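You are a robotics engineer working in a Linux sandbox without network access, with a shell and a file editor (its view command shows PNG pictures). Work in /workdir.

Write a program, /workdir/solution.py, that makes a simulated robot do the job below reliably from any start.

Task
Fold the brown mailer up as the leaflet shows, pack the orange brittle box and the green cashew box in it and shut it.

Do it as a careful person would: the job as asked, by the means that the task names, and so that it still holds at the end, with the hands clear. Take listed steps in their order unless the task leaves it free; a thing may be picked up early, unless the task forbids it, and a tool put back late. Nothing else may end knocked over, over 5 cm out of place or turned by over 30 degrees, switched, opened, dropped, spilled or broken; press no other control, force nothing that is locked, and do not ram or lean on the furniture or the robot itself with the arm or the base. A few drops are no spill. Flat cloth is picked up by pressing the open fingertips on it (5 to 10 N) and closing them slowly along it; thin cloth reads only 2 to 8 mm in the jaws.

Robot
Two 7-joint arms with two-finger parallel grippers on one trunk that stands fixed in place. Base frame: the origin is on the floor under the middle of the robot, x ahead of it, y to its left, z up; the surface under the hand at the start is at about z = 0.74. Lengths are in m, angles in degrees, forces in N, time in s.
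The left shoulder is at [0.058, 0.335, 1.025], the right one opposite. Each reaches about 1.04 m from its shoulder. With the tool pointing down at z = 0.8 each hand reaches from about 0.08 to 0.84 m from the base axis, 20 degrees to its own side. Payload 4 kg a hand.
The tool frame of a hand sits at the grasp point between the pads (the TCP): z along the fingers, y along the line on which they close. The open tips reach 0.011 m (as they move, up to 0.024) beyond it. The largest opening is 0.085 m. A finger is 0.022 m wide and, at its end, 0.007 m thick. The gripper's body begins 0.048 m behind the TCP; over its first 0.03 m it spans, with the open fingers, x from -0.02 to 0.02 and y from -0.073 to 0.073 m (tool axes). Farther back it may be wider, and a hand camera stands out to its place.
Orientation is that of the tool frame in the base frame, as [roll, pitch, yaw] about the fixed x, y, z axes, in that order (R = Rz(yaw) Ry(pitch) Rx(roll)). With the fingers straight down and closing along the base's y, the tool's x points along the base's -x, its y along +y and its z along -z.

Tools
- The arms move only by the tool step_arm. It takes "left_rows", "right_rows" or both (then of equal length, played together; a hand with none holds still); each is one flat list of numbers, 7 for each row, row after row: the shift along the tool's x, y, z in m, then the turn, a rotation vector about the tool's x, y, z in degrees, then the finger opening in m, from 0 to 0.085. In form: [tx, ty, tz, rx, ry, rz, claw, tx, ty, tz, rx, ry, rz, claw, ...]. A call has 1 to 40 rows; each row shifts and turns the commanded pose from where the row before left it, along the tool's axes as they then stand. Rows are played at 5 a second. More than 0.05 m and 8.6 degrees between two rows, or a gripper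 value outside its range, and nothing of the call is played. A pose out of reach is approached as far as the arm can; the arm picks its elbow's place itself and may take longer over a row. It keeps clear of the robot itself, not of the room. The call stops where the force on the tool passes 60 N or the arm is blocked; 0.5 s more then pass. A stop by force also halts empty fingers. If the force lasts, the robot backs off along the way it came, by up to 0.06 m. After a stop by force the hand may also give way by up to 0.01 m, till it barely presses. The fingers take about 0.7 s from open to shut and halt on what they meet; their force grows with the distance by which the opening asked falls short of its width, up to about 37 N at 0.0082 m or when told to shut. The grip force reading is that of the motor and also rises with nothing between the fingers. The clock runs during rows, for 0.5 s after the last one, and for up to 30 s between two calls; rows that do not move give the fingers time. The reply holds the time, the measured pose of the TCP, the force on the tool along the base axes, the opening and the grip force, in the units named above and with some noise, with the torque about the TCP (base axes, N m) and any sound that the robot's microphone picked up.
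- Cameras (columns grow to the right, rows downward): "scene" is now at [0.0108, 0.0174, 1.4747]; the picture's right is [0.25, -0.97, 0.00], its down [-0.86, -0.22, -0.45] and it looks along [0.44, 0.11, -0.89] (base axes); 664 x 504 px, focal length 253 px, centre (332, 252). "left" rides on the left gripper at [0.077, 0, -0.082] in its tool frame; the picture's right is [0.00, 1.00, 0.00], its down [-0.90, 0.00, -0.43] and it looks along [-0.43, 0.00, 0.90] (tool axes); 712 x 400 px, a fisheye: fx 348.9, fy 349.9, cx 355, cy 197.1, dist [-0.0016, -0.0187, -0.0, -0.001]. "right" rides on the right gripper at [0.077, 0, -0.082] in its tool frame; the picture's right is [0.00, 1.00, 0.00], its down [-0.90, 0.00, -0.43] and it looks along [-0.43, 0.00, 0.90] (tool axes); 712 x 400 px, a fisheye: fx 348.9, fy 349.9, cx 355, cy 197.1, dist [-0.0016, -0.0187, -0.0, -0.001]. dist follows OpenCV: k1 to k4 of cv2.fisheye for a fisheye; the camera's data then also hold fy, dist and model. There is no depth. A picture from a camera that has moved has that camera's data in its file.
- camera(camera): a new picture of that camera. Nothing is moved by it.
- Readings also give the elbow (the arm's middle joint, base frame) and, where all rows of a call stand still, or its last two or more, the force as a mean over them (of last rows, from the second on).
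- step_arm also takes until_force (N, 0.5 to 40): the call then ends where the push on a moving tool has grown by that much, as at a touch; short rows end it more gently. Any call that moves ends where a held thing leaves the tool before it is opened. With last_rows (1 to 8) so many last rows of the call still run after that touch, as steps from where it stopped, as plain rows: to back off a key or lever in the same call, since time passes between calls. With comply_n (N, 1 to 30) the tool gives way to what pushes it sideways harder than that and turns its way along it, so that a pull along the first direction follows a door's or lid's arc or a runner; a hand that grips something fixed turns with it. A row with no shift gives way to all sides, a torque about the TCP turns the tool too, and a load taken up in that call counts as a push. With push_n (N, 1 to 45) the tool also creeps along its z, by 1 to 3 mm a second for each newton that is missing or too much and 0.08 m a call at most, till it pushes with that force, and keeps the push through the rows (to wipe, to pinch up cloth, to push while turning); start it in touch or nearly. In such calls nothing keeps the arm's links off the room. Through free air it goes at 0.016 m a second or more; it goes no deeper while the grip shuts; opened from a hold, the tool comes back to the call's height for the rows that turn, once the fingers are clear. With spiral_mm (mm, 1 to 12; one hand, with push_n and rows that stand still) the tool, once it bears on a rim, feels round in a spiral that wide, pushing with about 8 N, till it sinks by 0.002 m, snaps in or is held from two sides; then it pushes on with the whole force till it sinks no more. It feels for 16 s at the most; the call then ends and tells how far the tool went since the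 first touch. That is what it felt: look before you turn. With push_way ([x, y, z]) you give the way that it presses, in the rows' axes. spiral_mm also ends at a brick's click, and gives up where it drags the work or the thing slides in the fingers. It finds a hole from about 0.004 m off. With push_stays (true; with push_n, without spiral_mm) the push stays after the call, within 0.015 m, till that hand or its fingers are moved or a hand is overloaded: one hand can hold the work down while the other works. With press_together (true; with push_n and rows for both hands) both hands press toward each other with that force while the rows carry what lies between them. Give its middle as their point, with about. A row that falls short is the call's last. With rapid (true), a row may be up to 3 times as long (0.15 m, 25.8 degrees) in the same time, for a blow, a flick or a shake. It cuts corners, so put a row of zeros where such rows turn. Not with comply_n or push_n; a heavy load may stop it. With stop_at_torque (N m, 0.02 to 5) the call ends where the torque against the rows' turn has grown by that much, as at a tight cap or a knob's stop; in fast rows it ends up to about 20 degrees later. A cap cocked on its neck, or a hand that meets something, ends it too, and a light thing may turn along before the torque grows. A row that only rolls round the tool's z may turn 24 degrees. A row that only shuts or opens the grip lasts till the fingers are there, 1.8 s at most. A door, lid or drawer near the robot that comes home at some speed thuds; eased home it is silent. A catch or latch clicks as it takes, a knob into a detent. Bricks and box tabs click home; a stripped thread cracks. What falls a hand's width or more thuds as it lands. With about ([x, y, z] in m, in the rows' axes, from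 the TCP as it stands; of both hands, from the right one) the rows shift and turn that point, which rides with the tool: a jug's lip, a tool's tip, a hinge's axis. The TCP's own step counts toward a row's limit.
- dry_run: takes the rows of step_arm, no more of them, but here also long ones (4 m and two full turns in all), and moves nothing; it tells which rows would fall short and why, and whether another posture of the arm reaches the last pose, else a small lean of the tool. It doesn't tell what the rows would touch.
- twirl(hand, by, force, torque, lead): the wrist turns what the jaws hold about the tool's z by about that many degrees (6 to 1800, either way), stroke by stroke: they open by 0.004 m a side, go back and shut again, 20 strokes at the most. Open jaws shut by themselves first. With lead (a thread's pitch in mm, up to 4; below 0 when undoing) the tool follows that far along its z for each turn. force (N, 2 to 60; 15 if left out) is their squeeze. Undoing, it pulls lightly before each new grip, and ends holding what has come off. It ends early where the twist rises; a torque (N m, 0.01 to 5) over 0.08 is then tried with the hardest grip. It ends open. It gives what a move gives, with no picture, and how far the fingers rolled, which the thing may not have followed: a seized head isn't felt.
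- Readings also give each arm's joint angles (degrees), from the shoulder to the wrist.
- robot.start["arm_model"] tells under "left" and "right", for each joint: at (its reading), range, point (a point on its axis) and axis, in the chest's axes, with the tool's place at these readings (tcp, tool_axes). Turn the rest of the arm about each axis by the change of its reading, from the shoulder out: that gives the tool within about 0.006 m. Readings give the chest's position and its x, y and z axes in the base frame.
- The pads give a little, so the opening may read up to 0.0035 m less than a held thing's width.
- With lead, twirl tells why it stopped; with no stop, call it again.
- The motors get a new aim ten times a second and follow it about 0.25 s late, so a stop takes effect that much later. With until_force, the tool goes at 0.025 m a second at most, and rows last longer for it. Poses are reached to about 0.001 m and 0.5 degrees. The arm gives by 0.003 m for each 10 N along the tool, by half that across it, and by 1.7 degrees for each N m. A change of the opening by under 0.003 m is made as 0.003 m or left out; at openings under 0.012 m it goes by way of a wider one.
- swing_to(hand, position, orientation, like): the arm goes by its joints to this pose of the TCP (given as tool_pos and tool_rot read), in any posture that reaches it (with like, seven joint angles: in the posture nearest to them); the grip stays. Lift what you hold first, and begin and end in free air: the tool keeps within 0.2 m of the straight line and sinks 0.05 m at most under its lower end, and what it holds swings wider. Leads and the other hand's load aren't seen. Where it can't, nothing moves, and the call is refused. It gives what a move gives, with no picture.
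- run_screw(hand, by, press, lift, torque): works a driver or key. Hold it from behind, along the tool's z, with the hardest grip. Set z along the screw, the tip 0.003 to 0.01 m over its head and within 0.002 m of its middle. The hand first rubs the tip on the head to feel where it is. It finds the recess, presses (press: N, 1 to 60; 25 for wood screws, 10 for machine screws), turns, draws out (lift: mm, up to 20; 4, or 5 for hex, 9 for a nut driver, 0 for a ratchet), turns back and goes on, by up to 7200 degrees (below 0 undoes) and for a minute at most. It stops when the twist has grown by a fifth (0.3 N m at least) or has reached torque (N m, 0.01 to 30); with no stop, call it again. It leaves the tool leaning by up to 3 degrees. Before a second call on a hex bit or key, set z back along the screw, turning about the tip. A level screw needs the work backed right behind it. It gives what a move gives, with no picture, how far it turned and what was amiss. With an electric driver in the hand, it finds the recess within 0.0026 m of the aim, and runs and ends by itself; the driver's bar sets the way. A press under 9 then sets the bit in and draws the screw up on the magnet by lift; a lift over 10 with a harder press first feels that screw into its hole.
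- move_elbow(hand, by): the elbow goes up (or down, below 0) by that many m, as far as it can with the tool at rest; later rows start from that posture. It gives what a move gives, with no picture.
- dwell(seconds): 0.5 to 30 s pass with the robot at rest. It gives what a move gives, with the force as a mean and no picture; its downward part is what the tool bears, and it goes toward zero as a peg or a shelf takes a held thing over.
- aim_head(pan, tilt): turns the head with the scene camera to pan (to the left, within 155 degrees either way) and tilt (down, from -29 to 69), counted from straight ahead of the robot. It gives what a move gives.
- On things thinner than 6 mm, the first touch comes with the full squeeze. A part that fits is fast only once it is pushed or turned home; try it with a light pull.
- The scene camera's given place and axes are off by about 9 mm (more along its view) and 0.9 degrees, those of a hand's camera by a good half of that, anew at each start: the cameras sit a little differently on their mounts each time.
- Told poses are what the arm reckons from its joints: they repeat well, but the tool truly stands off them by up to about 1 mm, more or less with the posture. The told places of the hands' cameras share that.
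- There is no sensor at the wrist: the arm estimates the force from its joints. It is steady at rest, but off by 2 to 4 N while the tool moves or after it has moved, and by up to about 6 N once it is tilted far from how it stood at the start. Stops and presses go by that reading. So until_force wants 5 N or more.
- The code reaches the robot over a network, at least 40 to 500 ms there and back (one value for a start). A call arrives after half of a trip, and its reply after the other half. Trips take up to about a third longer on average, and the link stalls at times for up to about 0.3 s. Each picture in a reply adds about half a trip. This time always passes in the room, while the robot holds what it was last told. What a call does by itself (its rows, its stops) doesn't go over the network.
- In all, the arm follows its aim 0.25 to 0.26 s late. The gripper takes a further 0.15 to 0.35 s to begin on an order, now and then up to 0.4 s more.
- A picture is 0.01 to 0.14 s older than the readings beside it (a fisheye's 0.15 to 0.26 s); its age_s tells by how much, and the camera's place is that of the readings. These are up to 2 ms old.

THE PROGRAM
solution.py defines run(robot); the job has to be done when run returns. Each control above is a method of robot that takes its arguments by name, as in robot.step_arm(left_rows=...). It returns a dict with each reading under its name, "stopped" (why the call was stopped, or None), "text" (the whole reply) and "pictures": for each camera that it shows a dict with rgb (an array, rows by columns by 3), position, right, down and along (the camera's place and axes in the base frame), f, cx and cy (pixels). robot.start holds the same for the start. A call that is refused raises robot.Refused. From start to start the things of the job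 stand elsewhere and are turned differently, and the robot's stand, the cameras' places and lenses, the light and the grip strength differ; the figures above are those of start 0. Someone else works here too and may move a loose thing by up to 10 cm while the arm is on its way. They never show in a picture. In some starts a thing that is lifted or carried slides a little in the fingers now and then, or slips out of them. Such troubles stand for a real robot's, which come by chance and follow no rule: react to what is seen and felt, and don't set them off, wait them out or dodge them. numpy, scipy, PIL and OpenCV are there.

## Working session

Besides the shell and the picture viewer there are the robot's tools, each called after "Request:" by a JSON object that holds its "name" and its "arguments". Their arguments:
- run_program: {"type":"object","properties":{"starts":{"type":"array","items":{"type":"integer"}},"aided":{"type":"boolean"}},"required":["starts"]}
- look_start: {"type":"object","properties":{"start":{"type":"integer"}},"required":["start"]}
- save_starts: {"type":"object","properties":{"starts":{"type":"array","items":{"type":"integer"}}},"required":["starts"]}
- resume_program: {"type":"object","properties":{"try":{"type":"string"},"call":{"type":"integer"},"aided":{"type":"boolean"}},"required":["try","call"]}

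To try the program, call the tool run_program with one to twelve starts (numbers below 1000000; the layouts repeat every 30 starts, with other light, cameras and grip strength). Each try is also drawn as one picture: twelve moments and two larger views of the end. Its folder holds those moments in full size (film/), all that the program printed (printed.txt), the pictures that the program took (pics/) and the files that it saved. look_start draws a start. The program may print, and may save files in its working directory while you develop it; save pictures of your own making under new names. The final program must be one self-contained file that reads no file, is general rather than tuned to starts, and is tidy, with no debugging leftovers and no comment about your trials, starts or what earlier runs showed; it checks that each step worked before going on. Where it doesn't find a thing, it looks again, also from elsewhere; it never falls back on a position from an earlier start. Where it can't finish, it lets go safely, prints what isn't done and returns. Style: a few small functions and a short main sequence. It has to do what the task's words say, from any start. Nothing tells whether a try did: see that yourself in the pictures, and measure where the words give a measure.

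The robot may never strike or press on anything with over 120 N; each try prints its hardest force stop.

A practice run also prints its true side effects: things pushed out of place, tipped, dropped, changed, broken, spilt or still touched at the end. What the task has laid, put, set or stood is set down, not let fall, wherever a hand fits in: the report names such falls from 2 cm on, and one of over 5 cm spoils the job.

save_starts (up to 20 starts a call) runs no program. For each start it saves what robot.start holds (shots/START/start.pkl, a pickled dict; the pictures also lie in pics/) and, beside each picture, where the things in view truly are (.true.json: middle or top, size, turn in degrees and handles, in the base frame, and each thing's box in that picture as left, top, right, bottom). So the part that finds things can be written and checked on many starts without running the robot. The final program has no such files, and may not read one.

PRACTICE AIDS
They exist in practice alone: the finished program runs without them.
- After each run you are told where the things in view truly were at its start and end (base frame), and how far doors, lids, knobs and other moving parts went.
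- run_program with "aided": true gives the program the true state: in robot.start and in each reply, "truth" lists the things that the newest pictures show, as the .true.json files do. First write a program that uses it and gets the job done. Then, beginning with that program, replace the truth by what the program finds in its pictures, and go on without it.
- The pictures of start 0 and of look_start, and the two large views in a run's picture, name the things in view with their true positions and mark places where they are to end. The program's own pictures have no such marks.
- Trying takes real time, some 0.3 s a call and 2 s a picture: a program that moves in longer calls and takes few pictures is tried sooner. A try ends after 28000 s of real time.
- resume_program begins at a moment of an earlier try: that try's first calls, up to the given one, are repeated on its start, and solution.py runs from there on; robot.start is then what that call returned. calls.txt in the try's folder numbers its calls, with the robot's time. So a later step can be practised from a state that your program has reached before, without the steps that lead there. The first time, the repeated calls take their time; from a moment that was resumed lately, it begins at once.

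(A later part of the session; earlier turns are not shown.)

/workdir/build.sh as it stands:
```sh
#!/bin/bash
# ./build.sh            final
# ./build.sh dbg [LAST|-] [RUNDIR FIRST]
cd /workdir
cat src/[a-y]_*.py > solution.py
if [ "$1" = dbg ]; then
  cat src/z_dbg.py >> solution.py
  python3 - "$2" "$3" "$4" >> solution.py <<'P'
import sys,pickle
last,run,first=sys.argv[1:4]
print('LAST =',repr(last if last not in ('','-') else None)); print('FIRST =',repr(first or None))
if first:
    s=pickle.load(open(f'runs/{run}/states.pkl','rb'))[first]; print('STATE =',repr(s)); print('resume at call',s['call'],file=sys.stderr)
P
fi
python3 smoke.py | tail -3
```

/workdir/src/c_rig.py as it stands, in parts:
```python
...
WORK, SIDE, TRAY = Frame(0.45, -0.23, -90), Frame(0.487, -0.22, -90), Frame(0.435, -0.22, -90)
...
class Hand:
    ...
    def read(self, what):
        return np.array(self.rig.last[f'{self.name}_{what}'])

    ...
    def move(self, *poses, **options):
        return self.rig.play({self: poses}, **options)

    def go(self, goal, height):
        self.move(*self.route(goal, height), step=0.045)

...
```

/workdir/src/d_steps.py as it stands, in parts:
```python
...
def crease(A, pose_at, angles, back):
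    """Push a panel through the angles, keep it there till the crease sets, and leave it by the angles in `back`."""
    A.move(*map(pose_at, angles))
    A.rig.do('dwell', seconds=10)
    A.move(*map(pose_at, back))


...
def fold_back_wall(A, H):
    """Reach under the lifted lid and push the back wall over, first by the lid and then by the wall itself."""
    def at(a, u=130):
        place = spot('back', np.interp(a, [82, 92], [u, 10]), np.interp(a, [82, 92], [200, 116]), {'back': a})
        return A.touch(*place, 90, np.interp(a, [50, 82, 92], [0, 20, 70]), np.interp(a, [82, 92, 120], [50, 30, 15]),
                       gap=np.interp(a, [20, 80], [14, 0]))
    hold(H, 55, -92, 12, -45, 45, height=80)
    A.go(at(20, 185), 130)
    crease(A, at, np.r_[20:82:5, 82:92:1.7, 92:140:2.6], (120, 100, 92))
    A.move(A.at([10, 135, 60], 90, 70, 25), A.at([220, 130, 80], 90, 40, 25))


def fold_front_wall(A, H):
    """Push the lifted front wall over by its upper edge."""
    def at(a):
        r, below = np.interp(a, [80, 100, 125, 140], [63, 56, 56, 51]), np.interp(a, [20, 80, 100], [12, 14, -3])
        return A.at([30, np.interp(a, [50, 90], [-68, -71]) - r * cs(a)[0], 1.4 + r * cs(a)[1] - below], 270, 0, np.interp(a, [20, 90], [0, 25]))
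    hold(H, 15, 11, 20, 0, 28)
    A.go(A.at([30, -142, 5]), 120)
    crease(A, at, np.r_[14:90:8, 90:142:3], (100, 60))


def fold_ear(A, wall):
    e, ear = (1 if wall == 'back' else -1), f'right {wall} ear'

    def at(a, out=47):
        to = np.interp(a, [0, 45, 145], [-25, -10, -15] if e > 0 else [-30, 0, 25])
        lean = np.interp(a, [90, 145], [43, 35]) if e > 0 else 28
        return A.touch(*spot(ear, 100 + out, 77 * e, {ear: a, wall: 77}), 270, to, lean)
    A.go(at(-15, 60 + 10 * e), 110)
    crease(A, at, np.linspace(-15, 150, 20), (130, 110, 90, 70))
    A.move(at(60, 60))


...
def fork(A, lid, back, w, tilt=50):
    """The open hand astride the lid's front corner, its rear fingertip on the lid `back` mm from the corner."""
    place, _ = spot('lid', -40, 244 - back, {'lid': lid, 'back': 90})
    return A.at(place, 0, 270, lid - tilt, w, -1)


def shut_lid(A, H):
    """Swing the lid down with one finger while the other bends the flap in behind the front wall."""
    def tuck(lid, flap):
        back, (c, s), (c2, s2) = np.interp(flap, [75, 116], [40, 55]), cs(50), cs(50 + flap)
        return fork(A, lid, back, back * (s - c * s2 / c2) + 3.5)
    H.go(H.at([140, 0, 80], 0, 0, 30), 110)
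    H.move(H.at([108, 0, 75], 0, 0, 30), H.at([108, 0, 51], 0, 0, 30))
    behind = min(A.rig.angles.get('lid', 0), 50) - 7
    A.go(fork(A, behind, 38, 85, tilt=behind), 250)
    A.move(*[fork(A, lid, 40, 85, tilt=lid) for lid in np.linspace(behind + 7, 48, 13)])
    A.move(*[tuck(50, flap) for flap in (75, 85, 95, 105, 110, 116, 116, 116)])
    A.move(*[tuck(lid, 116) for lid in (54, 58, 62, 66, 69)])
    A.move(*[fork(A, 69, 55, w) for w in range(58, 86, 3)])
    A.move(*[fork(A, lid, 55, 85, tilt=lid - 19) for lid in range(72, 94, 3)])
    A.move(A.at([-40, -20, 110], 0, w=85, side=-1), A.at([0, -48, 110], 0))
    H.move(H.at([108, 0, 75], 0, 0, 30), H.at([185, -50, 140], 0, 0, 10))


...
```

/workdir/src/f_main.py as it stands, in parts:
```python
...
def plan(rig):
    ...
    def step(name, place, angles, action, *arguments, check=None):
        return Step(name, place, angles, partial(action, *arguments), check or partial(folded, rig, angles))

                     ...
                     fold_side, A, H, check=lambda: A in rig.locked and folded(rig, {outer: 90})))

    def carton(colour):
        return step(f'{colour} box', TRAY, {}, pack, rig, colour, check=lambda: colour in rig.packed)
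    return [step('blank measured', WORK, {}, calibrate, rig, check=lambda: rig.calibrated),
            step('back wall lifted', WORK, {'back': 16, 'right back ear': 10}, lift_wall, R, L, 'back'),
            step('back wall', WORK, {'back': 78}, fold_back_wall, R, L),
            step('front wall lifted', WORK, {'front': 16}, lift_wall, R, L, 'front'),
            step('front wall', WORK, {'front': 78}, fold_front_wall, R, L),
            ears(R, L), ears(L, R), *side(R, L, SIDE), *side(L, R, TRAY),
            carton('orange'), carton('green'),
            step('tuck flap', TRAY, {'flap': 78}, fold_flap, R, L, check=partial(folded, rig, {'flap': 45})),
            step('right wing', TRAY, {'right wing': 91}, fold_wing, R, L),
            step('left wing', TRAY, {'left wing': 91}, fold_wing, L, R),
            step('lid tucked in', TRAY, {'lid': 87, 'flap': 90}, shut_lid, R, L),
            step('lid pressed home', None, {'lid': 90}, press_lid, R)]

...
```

```bash
cd /workdir && cp -r src keep/src_062 && python3 - <<'P'
import re
p='src/d_steps.py'; s=open(p).read()
def rep(a,b):
    global s
    assert s.count(a)==1,(a,s.count(a)); s=s.replace(a,b)
rep("crease(A, at, np.r_[20:82:5, 82:92:1.7, 92:140:2.6], (120, 100, 92))","crease(A, at, np.r_[20:82:5, 82:92:1.7, 92:104:2.6, 104:126:1, 126:140:2.6], (120, 100, 92))")
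rep("crease(A, at, np.r_[14:90:8, 90:142:3], (100, 60))","crease(A, at, np.r_[14:90:8, 90:105:3, 105:129:0.8, 129:142:3], (100, 60))")
rep("A.go(at(-15, 60 + 10 * e), 110)","A.go(at(-15, 70) if e > 0 else A.at([150, -110, 22], 270, -15, 28), 110)")
rep("""    A.move(*[tuck(lid, 116) for lid in (54, 58, 62, 66, 69)])
    A.move(*[fork(A, 69, 55, w) for w in range(58, 86, 3)])
    A.move(*[fork(A, lid, 55, 85, tilt=lid - 19) for lid in range(72, 94, 3)])
""","""    A.move(*[tuck(lid, 116) for lid in (54, 58, 62, 66, 69, 71.5)])
    A.move(*[fork(A, 72 + 3 * t, 55, 58 + 27 * t, tilt=56 + 7 * t) for t in np.linspace(0, 1, 10)])
    A.move(*[fork(A, lid, 55, 85, tilt=lid - 12) for lid in range(78, 94, 3)])
""")
open(p,'w').write(s)
p='src/f_main.py'; s=open(p).read()
rep("step('front wall', WORK, {'front': 78}, fold_front_wall, R, L),","step('front wall', WORK, {'front': 78}, fold_front_wall, R, L, check=partial(folded, rig, {'front': 82})),")
open(p,'w').write(s)
P
./build.sh dbg - 062_start12 'lid tucked in'
```

```text
The mailer is folded, packed and shut.
smoke ok 16resume at call 277
```

Request:
{"name": "resume_program", "arguments": {"try": "runs/062_start12", "call": 277, "aided": true}}

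```text
start 12: the program ran to its end; ended at 812 s after 22 calls; force stops 0; side effects: none; picture: runs/064_start12/film.png
truly, at the start (base frame, m): brown mailer middle [0.34, -0.104, 0.741], turned -119.0 degrees; orange brittle box middle [0.345, 0.212, 0.749], turned -31.0 degrees; brown mailer inside top [0.343, -0.106, 0.743], turned -119.0 degrees; green cashew box middle [0.479, 0.23, 0.75], turned 43.0 degrees; leaflet middle [0.65, 0.26, 0.873], turned -91.0 degrees; brown mailer lid middle [0.501, -0.195, 0.741], turned to -0.0 degrees (shut 90.0, open 0.0); brown mailer tuck flap middle [0.577, -0.238, 0.741], turned to -0.0 degrees (shut 90.0, open 0.0); brown mailer right lid wing middle [0.445, -0.296, 0.741], turned to 0.0 degrees (shut 90.0, open 0.0); brown mailer back wall middle [0.421, -0.15, 0.741], turned to -0.0 degrees (shut 90.0, open 0.0); brown mailer right back ear middle [0.357, -0.26, 0.741], turned to 0.0 degrees (shut 90.0, open 0.0); brown mailer left lid wing middle [0.558, -0.095, 0.741], turned to 0.0 degrees (shut 90.0, open 0.0); brown mailer left inner wall middle [0.44, 0.074, 0.741], turned to 0.0 degrees (shut 90.0, open 0.0); brown mailer left back ear middle [0.482, -0.038, 0.741], turned to 0.0 degrees (shut 90.0, open 0.0); brown mailer left wall top middle [0.423, 0.044, 0.741], turned to 0.0 degrees (shut 90.0, open 0.0); brown mailer right outer wall middle [0.274, -0.222, 0.741], turned to 0.0 degrees (shut 90.0, open 0.0); brown mailer right wall top middle [0.257, -0.252, 0.741], turned to 0.0 degrees (shut 90.0, open 0.0)
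truly, at the end (base frame, m): brown mailer left wall top middle [0.438, -0.125, 0.804], turned to 92.6 degrees (shut 90.0, open 0.0); brown mailer right wall top middle [0.438, -0.325, 0.804], turned to 91.0 degrees (shut 90.0, open 0.0); brown mailer left outer wall middle [0.438, -0.122, 0.773], turned to 89.6 degrees (shut 90.0, open 0.0); brown mailer left lid wing middle [0.438, -0.133, 0.78], turned to 90.9 degrees (shut 90.0, open 0.0); brown mailer right outer wall middle [0.438, -0.329, 0.773], turned to 89.6 degrees (shut 90.0, open 0.0); brown mailer right lid wing middle [0.438, -0.316, 0.78], turned to 91.9 degrees (shut 90.0, open 0.0); brown mailer left inner wall middle [0.438, -0.129, 0.773], turned to 86.7 degrees (shut 90.0, open 0.0); brown mailer right inner wall middle [0.438, -0.321, 0.773], turned to 88.4 degrees (shut 90.0, open 0.0); brown mailer lid middle [0.438, -0.225, 0.803], turned to 90.1 degrees (shut 90.0, open 0.0); brown mailer tuck flap middle [0.379, -0.225, 0.774], turned to 89.5 degrees (shut 90.0, open 0.0); brown mailer front wall middle [0.376, -0.225, 0.773], turned to 89.3 degrees (shut 90.0, open 0.0); brown mailer back wall middle [0.499, -0.225, 0.773], turned to 91.1 degrees (shut 90.0, open 0.0); leaflet middle [0.65, 0.26, 0.873], turned -91.0 degrees
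truly, parts that move: brown mailer lid turns from 90 (shut) to 0 (open) degrees: -0 at the start, -3 to 90.1 on the way, 90.1 at the end; brown mailer tuck flap turns from 90 (shut) to 0 (open) degrees: -0 at the start, -0 to 128 on the way, 89.5 at the end; brown mailer right lid wing turns from 90 (shut) to 0 (open) degrees: 0 at the start, 0 to 155.3 on the way, 91.9 at the end; brown mailer back wall turns from 90 (shut) to 0 (open) degrees: -0 at the start, -0 to 138.4 on the way, 91.1 at the end; brown mailer right back ear turns from 90 (shut) to 0 (open) degrees: 0 at the start, -6.2 to 147.6 on the way, 89.6 at the end; brown mailer left lid wing turns from 90 (shut) to 0 (open) degrees: 0 at the start, -2.1 to 153.5 on the way, 90.9 at the end; brown mailer left inner wall turns from 90 (shut) to 0 (open) degrees: 0 at the start, 0 to 109.5 on the way, 86.7 at the end; brown mailer left back ear turns from 90 (shut) to 0 (open) degrees: 0 at the start, -5.8 to 148 on the way, 89.6 at the end
The mailer is folded, packed and shut.
```

```bash
cd /workdir && ./lg 1 200 | grep -v "fit brown" | head -30; ./build.sh dbg
```

```text
== lid tucked in (resume at call 277, t=734.3)
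278 shut_lid L-141,-1,80 f0,-2,2 R187,-26,141 f0,-1,-1 e-2 | M1,1 y0.4 lbe=90 lfe=90 li=87 lo=90 lt=93 lw=91 rbe=90 rfe=90 ri=88 ro=90 rt=91 rw=92
279 shut_lid L-107,-1,62 f-4,-4,20 R187,-26,142 f-0,0,-1 e-3 | M2,2 y0.2 B=89 F=90
280 shut_lid L-107,-1,62 f-4,-4,19 R-40,30,147 w85 f-0,-0,-0 e-3 | M2,2 y0.1 T=76
281 shut_lid L-107,-0,62 f-4,-3,19 R-40,-39,122 w85 f1,2,2 e-3 | M2,2 y0.1 LID=44
282 shut_lid L-107,0,62 f-4,-3,18 R-40,-15,110 w55 f-1,-4,3 e-3 | M2,2 y0.1 T=109
283 shut_lid L-107,0,62 f-5,-3,19 R-40,-25,80 w56 f3,2,4 e-3 | M2,2 y0.1 LID=66
284 shut_lid L-108,0,62 f-4,-3,19 R-40,-41,77 w85 f0,1,3 e-3 | M2,2 y0.1 T=103
285 shut_lid L-108,0,62 f-4,-3,18 R-40,-45,57 w86 f0,-1,4 e-3 | M2,2 y0.1 LID=87 T=93
286 shut_lid L-108,0,62 f-4,-3,18 R-0,-48,112 f1,-1,1 e-3 | M2,2 y0.1
287 shut_lid L-186,-51,141 f-0,-1,0 R-0,-48,112 f1,-1,1 e-2 | M2,2 y0.1
288 park L-183,-27,140 f0,-2,1 R187,-26,142 f1,-1,-1 e15 | M2,2 y0.1
== lid pressed home (resume at call 291, t=776.8)
292 press_lid L-185,-29,140 f-1,-0,1 R-0,-48,88 f0,-1,-1 e15 | M0,0 y0.3
293 press_lid L-185,-29,140 f-1,-0,1 R-0,-48,63 f-0,-2,0 e15 | M0,0 y0.3 LID=90 T=90
294 press_lid.dwell L-185,-29,140 f-1,-1,1 R-0,-48,63 f-0,-2,0 e15 | M0,0 y0.3
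295 press_lid L-185,-29,140 f-1,-1,1 R-0,-48,69 f2,-1,0 e15 | M0,0 y0.3
296 park L-185,-29,140 f-0,-1,2 R185,-27,142 f-1,-1,0 e15 | M0,0 y0.3
!! PRINT The mailer is folded, packed and shut.
END {'lw': 91, 'rw': 92, 'lt': 93, 'rt': 91, 'lo': 90, 'lfe': 90, 'ro': 90, 'rfe': 90, 'li': 87, 'ri': 88, 'lbe': 90, 'rbe': 90, 'LID': 90, 'F': 89, 'B': 91, 'T': 90}
The mailer is folded, packed and shut.
smoke ok 194
```

```bash
cd /workdir && for d in runs/062_start12 runs/062_start11 runs/062_start29 runs/059_start8 runs/059_start1 runs/059_start21; do echo "## $d"; grep -E "^[0-9]+ park" $d/log.txt | sed -E 's/.* L-?[0-9]+,-?[0-9]+,([0-9]+).* R-?[0-9]+,-?[0-9]+,([0-9]+).*/\1\/\2/' | tr '\n' ' '; echo; grep STOP $d/log.txt | cut -d' ' -f1,2 | tr '\n' ';'; echo; done
```

```text
## runs/062_start12
140/140 141/140 141/141 141/140 150/149 141/140 141/139 140/138 140/138 140/138 140/138 141/138 141/138 141/138 141/138 141/137 142/141 140/140 141/140 140/140 139/141 140/141 140/141 141/141 141/142 141/142 

## runs/062_start11
140/140 140/140 140/140 140/140 140/140 139/140 149/150 139/140 140/139 139/139 141/138 140/138 139/138 139/140 140/141 141/140 141/140 141/139 140/139 139/139 141/139 140/139 139/139 139/139 139/139 140/140 140/140 

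## runs/062_start29
140/140 140/140 141/140 140/140 149/149 141/140 141/139 141/139 141/137 140/140 141/141 140/140 142/140 142/140 142/140 142/139 142/139 141/139 141/139 141/139 140/139 140/139 140/140 140/140 141/140 

## runs/059_start8
140/140 140/140 141/140 140/140 150/149 140/140 140/138 140/139 140/138 140/137 140/141 140/141 139/141 140/141 140/140 140/139 140/139 139/139 140/139 138/139 138/139 138/140 139/140 139/141 139/140 
140 press;147 fold_side;180 press;
## runs/059_start1
140/140 139/141 140/140 140/140 149/149 140/140 140/139 140/139 140/137 139/140 139/139 139/139 140/139 140/140 140/140 140/140 140/139 140/139 140/139 140/139 140/139 139/140 139/140 140/140 140/140 140/141 
76 crease;155 fold_side;
## runs/059_start21
140/140 141/141 141/140 140/140 150/150 141/140 140/138 140/138 141/137 141/140 140/140 140/141 141/140 141/140 142/139 142/138 141/138 140/139 141/138 140/138 140/139 140/139 140/138 141/139 140/140 
271 shut_lid;
```

Request:
{"name": "run_program", "arguments": {"starts": [3,26,23,5,7,9], "aided": true}}

```text
start 3: the program ran to its end; ended at 730 s after 301 calls; force stops 0; side effects: none; picture: runs/065_start3/film.png
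truly, at the start (base frame, m): brown mailer middle [0.408, -0.102, 0.741], turned -94.0 degrees; orange brittle box middle [0.435, 0.285, 0.749], turned 44.0 degrees; brown mailer inside top [0.412, -0.103, 0.743], turned -94.0 degrees; green cashew box middle [0.529, 0.123, 0.75], turned 69.0 degrees; brown mailer right back ear middle [0.491, -0.236, 0.741], turned to 0.0 degrees (shut 90.0, open 0.0); brown mailer right outer wall middle [0.399, -0.237, 0.741], turned to 0.0 degrees (shut 90.0, open 0.0); brown mailer right lid wing middle [0.585, -0.23, 0.741], turned to 0.0 degrees (shut 90.0, open 0.0); brown mailer right wall top middle [0.396, -0.272, 0.741], turned to 0.0 degrees (shut 90.0, open 0.0); brown mailer right inner wall middle [0.394, -0.306, 0.741], turned to 0.0 degrees (shut 90.0, open 0.0); brown mailer back wall middle [0.501, -0.109, 0.741], turned to -0.0 degrees (shut 90.0, open 0.0); leaflet middle [0.684, 0.27, 0.873], turned -90.0 degrees; brown mailer lid middle [0.592, -0.115, 0.741], turned to -0.0 degrees (shut 90.0, open 0.0); brown mailer right front ear middle [0.308, -0.223, 0.741], turned to -0.0 degrees (shut 90.0, open 0.0); brown mailer tuck flap middle [0.68, -0.121, 0.741], turned to -0.0 degrees (shut 90.0, open 0.0); brown mailer front wall middle [0.315, -0.096, 0.741], turned to 0.0 degrees (shut 90.0, open 0.0); brown mailer left inner wall middle [0.422, 0.101, 0.741], turned to 0.0 degrees (shut 90.0, open 0.0)
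truly, at the end (base frame, m): brown mailer left wall top middle [0.432, -0.122, 0.804], turned to 92.1 degrees (shut 90.0, open 0.0); brown mailer right wall top middle [0.431, -0.322, 0.804], turned to 91.2 degrees (shut 90.0, open 0.0); brown mailer left outer wall middle [0.432, -0.118, 0.773], turned to 89.6 degrees (shut 90.0, open 0.0); brown mailer left lid wing middle [0.432, -0.13, 0.779], turned to 91.5 degrees (shut 90.0, open 0.0); brown mailer right outer wall middle [0.431, -0.325, 0.773], turned to 89.6 degrees (shut 90.0, open 0.0); brown mailer left inner wall middle [0.432, -0.125, 0.773], turned to 87.2 degrees (shut 90.0, open 0.0); brown mailer right lid wing middle [0.431, -0.313, 0.779], turned to 91.5 degrees (shut 90.0, open 0.0); brown mailer right inner wall middle [0.431, -0.318, 0.773], turned to 88.1 degrees (shut 90.0, open 0.0); brown mailer lid middle [0.431, -0.222, 0.802], turned to 91.0 degrees (shut 90.0, open 0.0); brown mailer front wall middle [0.369, -0.221, 0.773], turned to 89.2 degrees (shut 90.0, open 0.0); brown mailer tuck flap middle [0.372, -0.221, 0.772], turned to 88.6 degrees (shut 90.0, open 0.0); brown mailer back wall middle [0.492, -0.222, 0.773], turned to 91.2 degrees (shut 90.0, open 0.0); leaflet middle [0.684, 0.27, 0.873], turned -90.0 degrees
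truly, parts that move: brown mailer right back ear turns from 90 (shut) to 0 (open) degrees: 0 at the start, -6.9 to 146.2 on the way, 89.6 at the end; brown mailer right outer wall turns from 90 (shut) to 0 (open) degrees: 0 at the start, -4.1 to 90.4 on the way, 89.6 at the end; brown mailer right lid wing turns from 90 (shut) to 0 (open) degrees: 0 at the start, 0 to 154.6 on the way, 91.5 at the end; brown mailer right wall top turns from 90 (shut) to 0 (open) degrees: 0 at the start, -0.2 to 94.3 on the way, 91.2 at the end; brown mailer right inner wall turns from 90 (shut) to 0 (open) degrees: 0 at the start, 0 to 114.7 on the way, 88.1 at the end; brown mailer back wall turns from 90 (shut) to 0 (open) degrees: -0 at the start, -0 to 138.8 on the way, 91.2 at the end; brown mailer lid turns from 90 (shut) to 0 (open) degrees: -0 at the start, -3.2 to 91 on the way, 91 at the end; brown mailer right front ear turns from 90 (shut) to 0 (open) degrees: -0 at the start, -4.2 to 150 on the way, 89.6 at the end
The mailer is folded, packed and shut.

start 26: the program ran to its end; ended at 718 s after 300 calls; force stops 0; side effects: none; picture: runs/065_start26/film.png
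truly, at the start (base frame, m): brown mailer middle [0.496, -0.098, 0.741], turned -97.0 degrees; orange brittle box middle [0.403, 0.232, 0.749], turned -147.0 degrees; brown mailer inside top [0.5, -0.098, 0.743], turned -97.0 degrees; green cashew box middle [0.328, 0.078, 0.75], turned 74.0 degrees; brown mailer left inner wall middle [0.522, 0.105, 0.741], turned to 0.0 degrees (shut 90.0, open 0.0); leaflet middle [0.726, 0.272, 0.873], turned -90.0 degrees; brown mailer left wall top middle [0.518, 0.071, 0.741], turned to 0.0 degrees (shut 90.0, open 0.0); brown mailer right outer wall middle [0.479, -0.232, 0.741], turned to 0.0 degrees (shut 90.0, open 0.0); brown mailer right back ear middle [0.57, -0.236, 0.741], turned to 0.0 degrees (shut 90.0, open 0.0); brown mailer right wall top middle [0.474, -0.266, 0.741], turned to 0.0 degrees (shut 90.0, open 0.0); brown mailer left outer wall middle [0.513, 0.036, 0.741], turned to 0.0 degrees (shut 90.0, open 0.0); brown mailer right inner wall middle [0.47, -0.3, 0.741], turned to 0.0 degrees (shut 90.0, open 0.0); brown mailer right front ear middle [0.389, -0.212, 0.741], turned to -0.0 degrees (shut 90.0, open 0.0); brown mailer back wall middle [0.588, -0.11, 0.741], turned to -0.0 degrees (shut 90.0, open 0.0); brown mailer left front ear middle [0.421, 0.04, 0.741], turned to -0.0 degrees (shut 90.0, open 0.0); brown mailer front wall middle [0.404, -0.086, 0.741], turned to 0.0 degrees (shut 90.0, open 0.0)
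truly, at the end (base frame, m): brown mailer left wall top middle [0.433, -0.123, 0.804], turned to 92.9 degrees (shut 90.0, open 0.0); brown mailer right wall top middle [0.439, -0.324, 0.804], turned to 90.8 degrees (shut 90.0, open 0.0); brown mailer left outer wall middle [0.433, -0.12, 0.773], turned to 89.6 degrees (shut 90.0, open 0.0); brown mailer right outer wall middle [0.439, -0.327, 0.773], turned to 89.6 degrees (shut 90.0, open 0.0); brown mailer left lid wing middle [0.433, -0.132, 0.779], turned to 92.0 degrees (shut 90.0, open 0.0); brown mailer right lid wing middle [0.439, -0.315, 0.779], turned to 91.0 degrees (shut 90.0, open 0.0); brown mailer left inner wall middle [0.433, -0.127, 0.773], turned to 86.4 degrees (shut 90.0, open 0.0); brown mailer right inner wall middle [0.439, -0.32, 0.773], turned to 88.6 degrees (shut 90.0, open 0.0); brown mailer lid middle [0.436, -0.224, 0.802], turned to 91.0 degrees (shut 90.0, open 0.0); brown mailer front wall middle [0.374, -0.225, 0.773], turned to 89.2 degrees (shut 90.0, open 0.0); brown mailer tuck flap middle [0.377, -0.225, 0.772], turned to 88.6 degrees (shut 90.0, open 0.0); brown mailer back wall middle [0.497, -0.222, 0.773], turned to 91.2 degrees (shut 90.0, open 0.0); leaflet middle [0.726, 0.272, 0.873], turned -90.0 degrees
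truly, parts that move: brown mailer left inner wall turns from 90 (shut) to 0 (open) degrees: 0 at the start, -0.1 to 94.2 on the way, 86.4 at the end; brown mailer left wall top turns from 90 (shut) to 0 (open) degrees: 0 at the start, 0 to 98 on the way, 92.9 at the end; brown mailer right outer wall turns from 90 (shut) to 0 (open) degrees: 0 at the start, -3.9 to 90.4 on the way, 89.6 at the end; brown mailer right back ear turns from 90 (shut) to 0 (open) degrees: 0 at the start, -8.9 to 144.8 on the way, 89.6 at the end; brown mailer right wall top turns from 90 (shut) to 0 (open) degrees: 0 at the start, -0.2 to 93.9 on the way, 90.8 at the end; brown mailer left outer wall turns from 90 (shut) to 0 (open) degrees: 0 at the start, 0 to 90.4 on the way, 89.6 at the end; brown mailer right inner wall turns from 90 (shut) to 0 (open) degrees: 0 at the start, 0 to 110.7 on the way, 88.6 at the end; brown mailer right front ear turns from 90 (shut) to 0 (open) degrees: -0 at the start, -4.3 to 149.8 on the way, 89.6 at the end
The mailer is folded, packed and shut.

start 23: the program ran to its end; ended at 943 s after 377 calls; force stops 0; side effects: none; picture: runs/065_start23/film.png
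truly, at the start (base frame, m): brown mailer middle [0.422, -0.135, 0.741], turned 162.0 degrees; orange brittle box middle [0.416, 0.128, 0.749], turned -28.0 degrees; brown mailer inside top [0.421, -0.139, 0.743], turned 162.0 degrees; green cashew box middle [0.499, 0.299, 0.75], turned -126.0 degrees; leaflet middle [0.684, 0.27, 0.873], turned -90.0 degrees; brown mailer left outer wall middle [0.55, -0.177, 0.741], turned to 0.0 degrees (shut 90.0, open 0.0); brown mailer left back ear middle [0.515, -0.262, 0.741], turned to 0.0 degrees (shut 90.0, open 0.0); brown mailer left wall top middle [0.584, -0.188, 0.741], turned to 0.0 degrees (shut 90.0, open 0.0); brown mailer left inner wall middle [0.616, -0.198, 0.741], turned to 0.0 degrees (shut 90.0, open 0.0); brown mailer back wall middle [0.393, -0.223, 0.741], turned to -0.0 degrees (shut 90.0, open 0.0); brown mailer left front ear middle [0.572, -0.087, 0.741], turned to -0.0 degrees (shut 90.0, open 0.0); brown mailer front wall middle [0.451, -0.047, 0.741], turned to 0.0 degrees (shut 90.0, open 0.0); brown mailer left lid wing middle [0.474, -0.347, 0.741], turned to 0.0 degrees (shut 90.0, open 0.0); brown mailer lid middle [0.365, -0.31, 0.741], turned to -0.0 degrees (shut 90.0, open 0.0); brown mailer right back ear middle [0.273, -0.182, 0.741], turned to 0.0 degrees (shut 90.0, open 0.0); brown mailer right outer wall middle [0.294, -0.093, 0.741], turned to -0.0 degrees (shut 90.0, open 0.0)
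truly, at the end (base frame, m): brown mailer middle [0.441, -0.221, 0.741], turned -88.0 degrees; orange brittle box middle [0.439, -0.175, 0.752], turned -176.0 degrees; brown mailer inside top [0.445, -0.221, 0.743], turned -88.0 degrees; green cashew box middle [0.444, -0.251, 0.753], turned -177.0 degrees; brown mailer left lid wing middle [0.478, -0.128, 0.866], turned to 91.3 degrees (shut 90.0, open 0.0); brown mailer left wall top middle [0.437, -0.121, 0.805], turned to 89.6 degrees (shut 90.0, open 0.0); brown mailer right lid wing middle [0.486, -0.312, 0.866], turned to 89.6 degrees (shut 90.0, open 0.0); brown mailer right wall top middle [0.445, -0.321, 0.804], turned to 91.4 degrees (shut 90.0, open 0.0); brown mailer left outer wall middle [0.437, -0.118, 0.773], turned to 89.6 degrees (shut 90.0, open 0.0); brown mailer left inner wall middle [0.437, -0.125, 0.774], turned to 89.7 degrees (shut 90.0, open 0.0); brown mailer right outer wall middle [0.445, -0.325, 0.773], turned to 89.6 degrees (shut 90.0, open 0.0); brown mailer left back ear middle [0.472, -0.12, 0.772], turned to 89.5 degrees (shut 90.0, open 0.0); brown mailer right inner wall middle [0.445, -0.317, 0.773], turned to 87.9 degrees (shut 90.0, open 0.0); brown mailer right back ear middle [0.48, -0.32, 0.772], turned to 89.5 degrees (shut 90.0, open 0.0); brown mailer tuck flap middle [0.48, -0.22, 0.931], turned to 77.0 degrees (shut 90.0, open 0.0); brown mailer lid middle [0.505, -0.218, 0.864], turned to -0.8 degrees (shut 90.0, open 0.0)
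truly, parts that move: brown mailer left outer wall turns from 90 (shut) to 0 (open) degrees: 0 at the start, -0.1 to 90.5 on the way, 89.6 at the end; brown mailer left back ear turns from 90 (shut) to 0 (open) degrees: 0 at the start, -6 to 146.6 on the way, 89.5 at the end; brown mailer left wall top turns from 90 (shut) to 0 (open) degrees: 0 at the start, 0 to 91.6 on the way, 89.6 at the end; brown mailer left inner wall turns from 90 (shut) to 0 (open) degrees: 0 at the start, 0 to 139.2 on the way, 89.7 at the end; brown mailer back wall turns from 90 (shut) to 0 (open) degrees: -0 at the start, -0.1 to 138.5 on the way, 89.1 at the end; brown mailer left front ear turns from 90 (shut) to 0 (open) degrees: -0 at the start, -7.1 to 148.4 on the way, 89.5 at the end; brown mailer front wall turns from 90 (shut) to 0 (open) degrees: 0 at the start, 0 to 138.3 on the way, 89.7 at the end; brown mailer left lid wing turns from 90 (shut) to 0 (open) degrees: 0 at the start, -1.1 to 153.8 on the way, 91.3 at the end
failed: left wing
failed: left wing+
failed: left wing++
failed: left wing+++
failed: left wing++++
Stopped: left wing failed five times. Not done: left wing, lid tucked in, lid pressed home.

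start 5: the program ran to its end; ended at 703 s after 298 calls; force stops 0; side effects: none; picture: runs/065_start5/film.png
truly, at the start (base frame, m): brown mailer middle [0.332, -0.128, 0.741], turned -102.0 degrees; orange brittle box middle [0.33, 0.2, 0.749], turned 47.0 degrees; brown mailer inside top [0.336, -0.129, 0.743], turned -102.0 degrees; green cashew box middle [0.487, 0.209, 0.75], turned -6.0 degrees; leaflet middle [0.684, 0.27, 0.873], turned -90.0 degrees; brown mailer right lid wing middle [0.489, -0.279, 0.741], turned to 0.0 degrees (shut 90.0, open 0.0); brown mailer lid middle [0.512, -0.166, 0.741], turned to -0.0 degrees (shut 90.0, open 0.0); brown mailer tuck flap middle [0.598, -0.185, 0.741], turned to -0.0 degrees (shut 90.0, open 0.0); brown mailer right back ear middle [0.395, -0.272, 0.741], turned to 0.0 degrees (shut 90.0, open 0.0); brown mailer back wall middle [0.423, -0.147, 0.741], turned to -0.0 degrees (shut 90.0, open 0.0); brown mailer left inner wall middle [0.374, 0.072, 0.741], turned to 0.0 degrees (shut 90.0, open 0.0); brown mailer left wall top middle [0.367, 0.038, 0.741], turned to 0.0 degrees (shut 90.0, open 0.0); brown mailer left lid wing middle [0.537, -0.054, 0.741], turned to 0.0 degrees (shut 90.0, open 0.0); brown mailer left back ear middle [0.448, -0.022, 0.741], turned to 0.0 degrees (shut 90.0, open 0.0); brown mailer right outer wall middle [0.304, -0.26, 0.741], turned to 0.0 degrees (shut 90.0, open 0.0); brown mailer left outer wall middle [0.36, 0.004, 0.741], turned to 0.0 degrees (shut 90.0, open 0.0)
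truly, at the end (base frame, m): brown mailer left wall top middle [0.429, -0.123, 0.804], turned to 91.5 degrees (shut 90.0, open 0.0); brown mailer right wall top middle [0.429, -0.323, 0.804], turned to 91.3 degrees (shut 90.0, open 0.0); brown mailer left outer wall middle [0.429, -0.119, 0.773], turned to 89.6 degrees (shut 90.0, open 0.0); brown mailer right outer wall middle [0.429, -0.326, 0.773], turned to 89.6 degrees (shut 90.0, open 0.0); brown mailer left lid wing middle [0.429, -0.132, 0.779], turned to 91.7 degrees (shut 90.0, open 0.0); brown mailer right lid wing middle [0.429, -0.315, 0.779], turned to 90.6 degrees (shut 90.0, open 0.0); brown mailer left inner wall middle [0.429, -0.127, 0.773], turned to 87.9 degrees (shut 90.0, open 0.0); brown mailer right inner wall middle [0.429, -0.319, 0.773], turned to 88.0 degrees (shut 90.0, open 0.0); brown mailer lid middle [0.429, -0.223, 0.803], turned to 90.6 degrees (shut 90.0, open 0.0); brown mailer tuck flap middle [0.37, -0.223, 0.773], turned to 89.0 degrees (shut 90.0, open 0.0); brown mailer front wall middle [0.367, -0.223, 0.773], turned to 89.2 degrees (shut 90.0, open 0.0); brown mailer back wall middle [0.49, -0.223, 0.773], turned to 91.2 degrees (shut 90.0, open 0.0); leaflet middle [0.684, 0.27, 0.873], turned -90.0 degrees
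truly, parts that move: brown mailer right lid wing turns from 90 (shut) to 0 (open) degrees: 0 at the start, 0 to 153 on the way, 90.6 at the end; brown mailer lid turns from 90 (shut) to 0 (open) degrees: -0 at the start, -3.3 to 90.6 on the way, 90.6 at the end; brown mailer tuck flap turns from 90 (shut) to 0 (open) degrees: -0 at the start, -0 to 128.4 on the way, 89 at the end; brown mailer right back ear turns from 90 (shut) to 0 (open) degrees: 0 at the start, -9.3 to 145.6 on the way, 89.6 at the end; brown mailer back wall turns from 90 (shut) to 0 (open) degrees: -0 at the start, -0 to 139.7 on the way, 91.2 at the end; brown mailer left inner wall turns from 90 (shut) to 0 (open) degrees: 0 at the start, 0 to 106.2 on the way, 87.9 at the end; brown mailer left wall top turns from 90 (shut) to 0 (open) degrees: 0 at the start, 0 to 97.9 on the way, 91.5 at the end; brown mailer left lid wing turns from 90 (shut) to 0 (open) degrees: 0 at the start, -0.1 to 155 on the way, 91.7 at the end
The mailer is folded, packed and shut.

start 7: the program ran to its end; ended at 794 s after 298 calls; force stops 0; side effects: none; picture: runs/065_start7/film.png
truly, at the start (base frame, m): brown mailer middle [0.353, -0.098, 0.741], turned -113.0 degrees; orange brittle box middle [0.509, 0.12, 0.749], turned -47.0 degrees; brown mailer inside top [0.356, -0.1, 0.743], turned -113.0 degrees; green cashew box middle [0.44, 0.295, 0.75], turned 10.0 degrees; brown mailer lid middle [0.523, -0.169, 0.741], turned to -0.0 degrees (shut 90.0, open 0.0); brown mailer right lid wing middle [0.48, -0.276, 0.741], turned to 0.0 degrees (shut 90.0, open 0.0); brown mailer back wall middle [0.439, -0.134, 0.741], turned to -0.0 degrees (shut 90.0, open 0.0); brown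 mailer tuck flap middle [0.604, -0.203, 0.741], turned to -0.0 degrees (shut 90.0, open 0.0); brown mailer right back ear middle [0.389, -0.251, 0.741], turned to 0.0 degrees (shut 90.0, open 0.0); leaflet middle [0.684, 0.27, 0.873], turned -90.0 degrees; brown mailer left lid wing middle [0.568, -0.063, 0.741], turned to 0.0 degrees (shut 90.0, open 0.0); brown mailer right outer wall middle [0.301, -0.223, 0.741], turned to 0.0 degrees (shut 90.0, open 0.0); brown mailer left back ear middle [0.486, -0.016, 0.741], turned to 0.0 degrees (shut 90.0, open 0.0); brown mailer left inner wall middle [0.431, 0.09, 0.741], turned to 0.0 degrees (shut 90.0, open 0.0); brown mailer right wall top middle [0.288, -0.255, 0.741], turned to 0.0 degrees (shut 90.0, open 0.0); brown mailer right inner wall middle [0.275, -0.287, 0.741], turned to 0.0 degrees (shut 90.0, open 0.0)
truly, at the end (base frame, m): brown mailer left wall top middle [0.44, -0.122, 0.805], turned to 89.3 degrees (shut 90.0, open 0.0); brown mailer right wall top middle [0.441, -0.322, 0.804], turned to 91.1 degrees (shut 90.0, open 0.0); brown mailer left outer wall middle [0.44, -0.118, 0.773], turned to 89.6 degrees (shut 90.0, open 0.0); brown mailer left lid wing middle [0.44, -0.13, 0.779], turned to 91.1 degrees (shut 90.0, open 0.0); brown mailer left inner wall middle [0.44, -0.126, 0.774], turned to 90.1 degrees (shut 90.0, open 0.0); brown mailer right outer wall middle [0.441, -0.325, 0.773], turned to 89.6 degrees (shut 90.0, open 0.0); brown mailer right lid wing middle [0.441, -0.314, 0.779], turned to 90.8 degrees (shut 90.0, open 0.0); brown mailer right inner wall middle [0.441, -0.318, 0.773], turned to 88.2 degrees (shut 90.0, open 0.0); brown mailer lid middle [0.441, -0.222, 0.803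], turned to 90.7 degrees (shut 90.0, open 0.0); brown mailer tuck flap middle [0.382, -0.222, 0.773], turned to 89.0 degrees (shut 90.0, open 0.0); brown mailer front wall middle [0.379, -0.222, 0.773], turned to 89.3 degrees (shut 90.0, open 0.0); brown mailer back wall middle [0.501, -0.221, 0.773], turned to 91.1 degrees (shut 90.0, open 0.0); leaflet middle [0.684, 0.27, 0.873], turned -90.0 degrees
truly, parts that move: brown mailer lid turns from 90 (shut) to 0 (open) degrees: -0 at the start, -6.4 to 90.7 on the way, 90.7 at the end; brown mailer right lid wing turns from 90 (shut) to 0 (open) degrees: 0 at the start, 0 to 154.3 on the way, 90.8 at the end; brown mailer back wall turns from 90 (shut) to 0 (open) degrees: -0 at the start, -0 to 138.4 on the way, 91.1 at the end; brown mailer tuck flap turns from 90 (shut) to 0 (open) degrees: -0 at the start, -0 to 128 on the way, 89 at the end; brown mailer right back ear turns from 90 (shut) to 0 (open) degrees: 0 at the start, -6.3 to 148.2 on the way, 89.6 at the end; brown mailer left lid wing turns from 90 (shut) to 0 (open) degrees: 0 at the start, -1.3 to 153.1 on the way, 91.1 at the end; brown mailer right outer wall turns from 90 (shut) to 0 (open) degrees: 0 at the start, -3.7 to 90.4 on the way, 89.6 at the end; brown mailer left back ear turns from 90 (shut) to 0 (open) degrees: 0 at the start, -5.9 to 147.8 on the way, 89.6 at the end
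The mailer is folded, packed and shut.

start 9: the program ran to its end; ended at 825 s after 320 calls; force stops 0; side effects: none; picture: runs/065_start9/film.png
truly, at the start (base frame, m): brown mailer middle [0.471, -0.209, 0.741], turned -63.0 degrees; orange brittle box middle [0.427, 0.177, 0.749], turned -43.0 degrees; brown mailer inside top [0.474, -0.207, 0.743], turned -63.0 degrees; green cashew box middle [0.458, 0.299, 0.75], turned -138.0 degrees; brown mailer right outer wall middle [0.533, -0.329, 0.741], turned to 0.0 degrees (shut 90.0, open 0.0); brown mailer front wall middle [0.389, -0.251, 0.741], turned to 0.0 degrees (shut 90.0, open 0.0); brown mailer back wall middle [0.554, -0.166, 0.741], turned to -0.0 degrees (shut 90.0, open 0.0); brown mailer right front ear middle [0.448, -0.364, 0.741], turned to -0.0 degrees (shut 90.0, open 0.0); brown mailer right wall top middle [0.549, -0.36, 0.741], turned to 0.0 degrees (shut 90.0, open 0.0); brown mailer right back ear middle [0.611, -0.28, 0.741], turned to 0.0 degrees (shut 90.0, open 0.0); brown mailer right inner wall middle [0.565, -0.39, 0.741], turned to 0.0 degrees (shut 90.0, open 0.0); brown mailer left outer wall middle [0.409, -0.089, 0.741], turned to 0.0 degrees (shut 90.0, open 0.0); brown mailer left front ear middle [0.331, -0.138, 0.741], turned to -0.0 degrees (shut 90.0, open 0.0); brown mailer left back ear middle [0.494, -0.054, 0.741], turned to 0.0 degrees (shut 90.0, open 0.0); brown mailer lid middle [0.635, -0.124, 0.741], turned to -0.0 degrees (shut 90.0, open 0.0); brown mailer right lid wing middle [0.689, -0.226, 0.741], turned to 0.0 degrees (shut 90.0, open 0.0)
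truly, at the end (base frame, m): brown mailer left wall top middle [0.429, -0.126, 0.805], turned to 88.9 degrees (shut 90.0, open 0.0); brown mailer right wall top middle [0.437, -0.326, 0.804], turned to 91.1 degrees (shut 90.0, open 0.0); brown mailer left outer wall middle [0.429, -0.122, 0.773], turned to 89.6 degrees (shut 90.0, open 0.0); brown mailer right outer wall middle [0.437, -0.329, 0.773], turned to 89.6 degrees (shut 90.0, open 0.0); brown mailer left lid wing middle [0.43, -0.134, 0.779], turned to 91.6 degrees (shut 90.0, open 0.0); brown mailer right lid wing middle [0.437, -0.317, 0.779], turned to 91.2 degrees (shut 90.0, open 0.0); brown mailer left inner wall middle [0.429, -0.129, 0.774], turned to 90.4 degrees (shut 90.0, open 0.0); brown mailer right inner wall middle [0.437, -0.322, 0.773], turned to 88.2 degrees (shut 90.0, open 0.0); brown mailer lid middle [0.433, -0.226, 0.802], turned to 91.0 degrees (shut 90.0, open 0.0); brown mailer front wall middle [0.371, -0.228, 0.773], turned to 89.2 degrees (shut 90.0, open 0.0); brown mailer tuck flap middle [0.374, -0.228, 0.772], turned to 88.6 degrees (shut 90.0, open 0.0); brown mailer back wall middle [0.494, -0.223, 0.773], turned to 91.2 degrees (shut 90.0, open 0.0); leaflet middle [0.743, 0.243, 0.873], turned -95.0 degrees
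truly, parts that move: brown mailer right outer wall turns from 90 (shut) to 0 (open) degrees: 0 at the start, 0 to 90.4 on the way, 89.6 at the end; brown mailer front wall turns from 90 (shut) to 0 (open) degrees: 0 at the start, 0 to 136.3 on the way, 89.2 at the end; brown mailer back wall turns from 90 (shut) to 0 (open) degrees: -0 at the start, -0 to 139.2 on the way, 91.2 at the end; brown mailer right front ear turns from 90 (shut) to 0 (open) degrees: -0 at the start, -3.3 to 150.7 on the way, 89.6 at the end; brown mailer right wall top turns from 90 (shut) to 0 (open) degrees: 0 at the start, 0 to 94.3 on the way, 91.1 at the end; brown mailer right back ear turns from 90 (shut) to 0 (open) degrees: 0 at the start, -8.1 to 147.8 on the way, 89.6 at the end; brown mailer right inner wall turns from 90 (shut) to 0 (open) degrees: 0 at the start, 0 to 113.4 on the way, 88.2 at the end; brown mailer left outer wall turns from 90 (shut) to 0 (open) degrees: 0 at the start, 0 to 90.5 on the way, 89.6 at the end
The mailer is folded, packed and shut.
```

```bash
cd /workdir && ./sm 6 | head -40; awk '/== tuck flap/,/== left wing\+\+/' runs/065_start23/log.txt | grep -E "fit|==|park" | cut -c1-260
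```

```text
##### /workdir/runs/065_start23: failed: left wing|failed: left wing+|failed: left wing++|failed: left wing+++|failed: left wing++++|Stopped: left wing failed five times. Not done: left wing, lid tucked in, lid pressed home.|
199 lift_side L-250,-0,50 f-0,-1,-0 R19,2,3 f5,-3,30 ELB0.39 | M-3,-0 y-0.3 lo=18
!! FAILED left wing
!! PRINT failed: left wing
!! FAILED left wing+
!! PRINT failed: left wing+
!! FAILED left wing++
!! PRINT failed: left wing++
!! FAILED left wing+++
!! PRINT failed: left wing+++
!! FAILED left wing++++
!! PRINT failed: left wing++++
!! PRINT Stopped: left wing failed five times. Not done: left wing, lid tucked in, lid pressed home.
END {'lo': 90, 'lbe': 90, 'lt': 90, 'li': 90, 'B': 89, 'lfe': 90, 'F': 90, 'lw': 91, 'LID': -1, 'rbe': 90, 'ro': 90, 'rfe': 90, 'T': 77, 'rw': 90, 'rt': 91, 'ri': 88}
##### /workdir/runs/065_start26: The mailer is folded, packed and shut.|
169 lift_side L-251,0,49 f2,0,0 R19,0,3 f4,-3,30 ELB0.39 | M-0,-0 y-0.3 lfe=89 lo=18
!! PRINT The mailer is folded, packed and shut.
END {'li': 86, 'lt': 93, 'ro': 90, 'rbe': 90, 'rt': 91, 'lo': 90, 'ri': 89, 'rfe': 90, 'B': 91, 'lfe': 90, 'F': 89, 'rw': 91, 'lbe': 90, 'lw': 92, 'LID': 91, 'T': 89}
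##### /workdir/runs/065_start3: The mailer is folded, packed and shut.|
168 lift_side L-255,0,9 f-2,-2,-3 R18,-0,2 f4,-6,26 ELB0.39 | M1,0 y-0.0 li=14 lt=6
169 lift_side L-250,-1,51 f-4,-3,-2 R18,0,2 f5,-3,27 ELB0.39 | M3,1 y-0.1 lo=21
!! PRINT The mailer is folded, packed and shut.
END {'rbe': 90, 'ro': 90, 'rw': 92, 'rt': 91, 'ri': 88, 'B': 91, 'LID': 91, 'rfe': 90, 'T': 89, 'F': 89, 'li': 87, 'lt': 92, 'lbe': 90, 'lo': 90, 'lfe': 90, 'lw': 92}
##### /workdir/runs/065_start5: The mailer is folded, packed and shut.|
163 lift_side L-250,-0,49 f-1,-1,2 R19,1,2 f3,-1,28 ELB0.39 | M3,2 y-0.5 lfe=88 lo=21
!! PRINT The mailer is folded, packed and shut.
END {'rw': 91, 'LID': 91, 'T': 89, 'rbe': 90, 'B': 91, 'li': 88, 'lt': 92, 'lw': 92, 'lbe': 90, 'ro': 90, 'lo': 90, 'rt': 91, 'ri': 88, 'lfe': 90, 'rfe': 90, 'F': 89}
##### /workdir/runs/065_start7: The mailer is folded, packed and shut.|
165 lift_side L-250,0,49 f1,1,1 R19,2,2 f5,-5,32 ELB0.39 | M1,-0 y-0.0 lo=18
!! PRINT The mailer is folded, packed and shut.
END {'LID': 91, 'rw': 91, 'B': 91, 'T': 89, 'rbe': 90, 'lw': 91, 'ro': 90, 'lbe': 90, 'li': 90, 'rt': 91, 'ri': 88, 'lt': 89, 'lo': 90, 'lfe': 90, 'F': 89, 'rfe': 90}
##### /workdir/runs/065_start9: The mailer is folded, packed and shut.|
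173 lift_side L-255,-0,8 f-0,0,2 R17,1,2 f2,-3,27 ELB0.39 | M-1,0 y-0.2 li=18 lt=4
174 lift_side L-250,-1,51 f-0,0,1 R18,1,2 f4,-2,27 ELB0.39 | M2,1 y-0.3 lo=19
230 slide_carton L-460,-10,19 f-1,-1,5 R187,-26,139 f1,0,1 STOP stopped in row 3 (left hand): the force on the tool changed by as much as was asked; the commanded pose now lies on the row's line, as far along as the tool got e30 |
!! PRINT The mailer is folded, packed and shut.
END {'ro': 90, 'F': 89, 'B': 91, 'rfe': 90, 'rt': 91, 'rbe': 90, 'ri': 88, 'lo': 90, 'lfe': 90, 'lbe': 90, 'LID': 91, 'rw': 91, 'li': 90, 'lt': 89, 'lw': 92, 'T': 89}
== tuck flap (resume at call 263, t=579.9)
272 park L-184,-24,138 f1,0,1 R185,-28,140 f1,-1,2 e23 | M-3,4 y1.2
    fit brown [273, 274, 275] share 0.87 err 4,-0 y0.1 B=91/90 rbe=82/90 F=88/90 rfe=81/90 lbe=85/90 lfe=84/90 ro=90/90 ri=89/87 rt=91/92 lo=83/90 li=89/89 lt=91/90 T=77/77 0.4s
    fit brown [273, 274, 275] share 0.85 err 4,-0 y0.2 B=91/90 rbe=82/90 F=88/90 rfe=81/90 lbe=85/90 lfe=84/90 ro=90/90 ri=89/87 rt=91/92 lo=83/90 li=89/89 lt=91/90 T=44/77 0.4s
    fit brown [273, 274, 275] share 0.80 err 4,-0 y0.1 B=91/90 rbe=82/90 F=88/90 rfe=81/90 lbe=85/90 lfe=84/90 ro=90/90 ri=89/87 rt=91/92 lo=83/90 li=89/89 lt=91/90 T=0/77 0.4s
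== right wing (resume at call 275, t=625.3)
288 park L-185,-24,138 f-1,-0,1 R184,-36,140 f-1,0,0 e23 | M-5,1 y0.1
    fit brown [289, 290, 291] share 0.85 err -3,1 y-0.1 B=89/89 rbe=84/90 F=89/90 rfe=84/90 lbe=87/90 lfe=87/90 ro=84/90 ri=89/88 rt=91/92 lo=89/90 li=89/89 lt=91/90 T=76/77 rw=89/90 0.4s
    fit brown [289, 290, 291] share 0.81 err 4,1 y0.2 B=89/89 rbe=82/90 F=88/90 rfe=81/90 lbe=85/90 lfe=84/90 ro=90/90 ri=89/88 rt=91/92 lo=82/90 li=89/89 lt=91/90 T=75/77 rw=51/90 0.4s
    fit brown [289, 290, 291] share 0.78 err 4,1 y0.2 B=89/89 rbe=82/90 F=88/90 rfe=81/90 lbe=85/90 lfe=84/90 ro=90/90 ri=89/88 rt=91/92 lo=82/90 li=89/89 lt=91/90 T=75/77 rw=-2/90 0.4s
== left wing (resume at call 291, t=676.0)
307 park L-178,-26,139 f-0,0,-0 R191,-37,139 f-0,0,0 e12 | M3,-1 y0.3
    fit brown [308, 309, 310] share 0.82 err -3,1 y-0.1 B=89/89 rbe=85/90 F=89/90 rfe=85/90 lbe=89/90 lfe=88/90 ro=83/90 ri=89/88 rt=91/92 lo=89/90 li=89/89 lt=91/90 T=76/77 rw=89/90 lw=94/91 0.4s
    fit brown [308, 309, 310] share 0.84 err -3,1 y-0.0 B=89/89 rbe=85/90 F=89/90 rfe=85/90 lbe=89/90 lfe=89/90 ro=83/90 ri=89/88 rt=91/92 lo=89/90 li=89/89 lt=91/90 T=76/77 rw=89/90 lw=52/91 0.4s
    fit brown [308, 309, 310] share 0.81 err -3,1 y-0.1 B=89/89 rbe=85/90 F=89/90 rfe=85/90 lbe=89/90 lfe=88/90 ro=83/90 ri=89/88 rt=91/92 lo=89/90 li=89/89 lt=91/90 T=76/77 rw=89/90 lw=-3/91 0.4s
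== left wing+ (resume at call 310, t=731.4)
323 park L-178,-25,139 f0,-1,-1 R191,-38,140 f3,1,2 e11 | M4,-1 y0.1
    fit brown [324, 325, 326] share 0.81 err -4,1 y-0.2 B=89/89 rbe=85/90 F=89/90 rfe=85/90 lbe=90/90 lfe=90/90 ro=83/90 ri=89/88 rt=91/92 lo=89/90 li=89/89 lt=91/90 T=76/77 rw=88/90 lw=94/91 0.5s
    fit brown [324, 325, 326] share 0.81 err -4,1 y-0.2 B=89/89 rbe=85/90 F=89/90 rfe=85/90 lbe=90/90 lfe=90/90 ro=83/90 ri=89/88 rt=91/92 lo=89/90 li=89/89 lt=91/90 T=76/77 rw=88/90 lw=77/91 0.5s
    fit brown [324, 325, 326] share 0.84 err -4,1 y-0.1 B=89/89 rbe=85/90 F=89/90 rfe=85/90 lbe=90/90 lfe=89/90 ro=83/90 ri=89/88 rt=91/92 lo=89/90 li=89/89 lt=91/90 T=76/77 rw=88/90 lw=54/91 0.5s
== left wing++ (resume at call 326, t=781.9)
```

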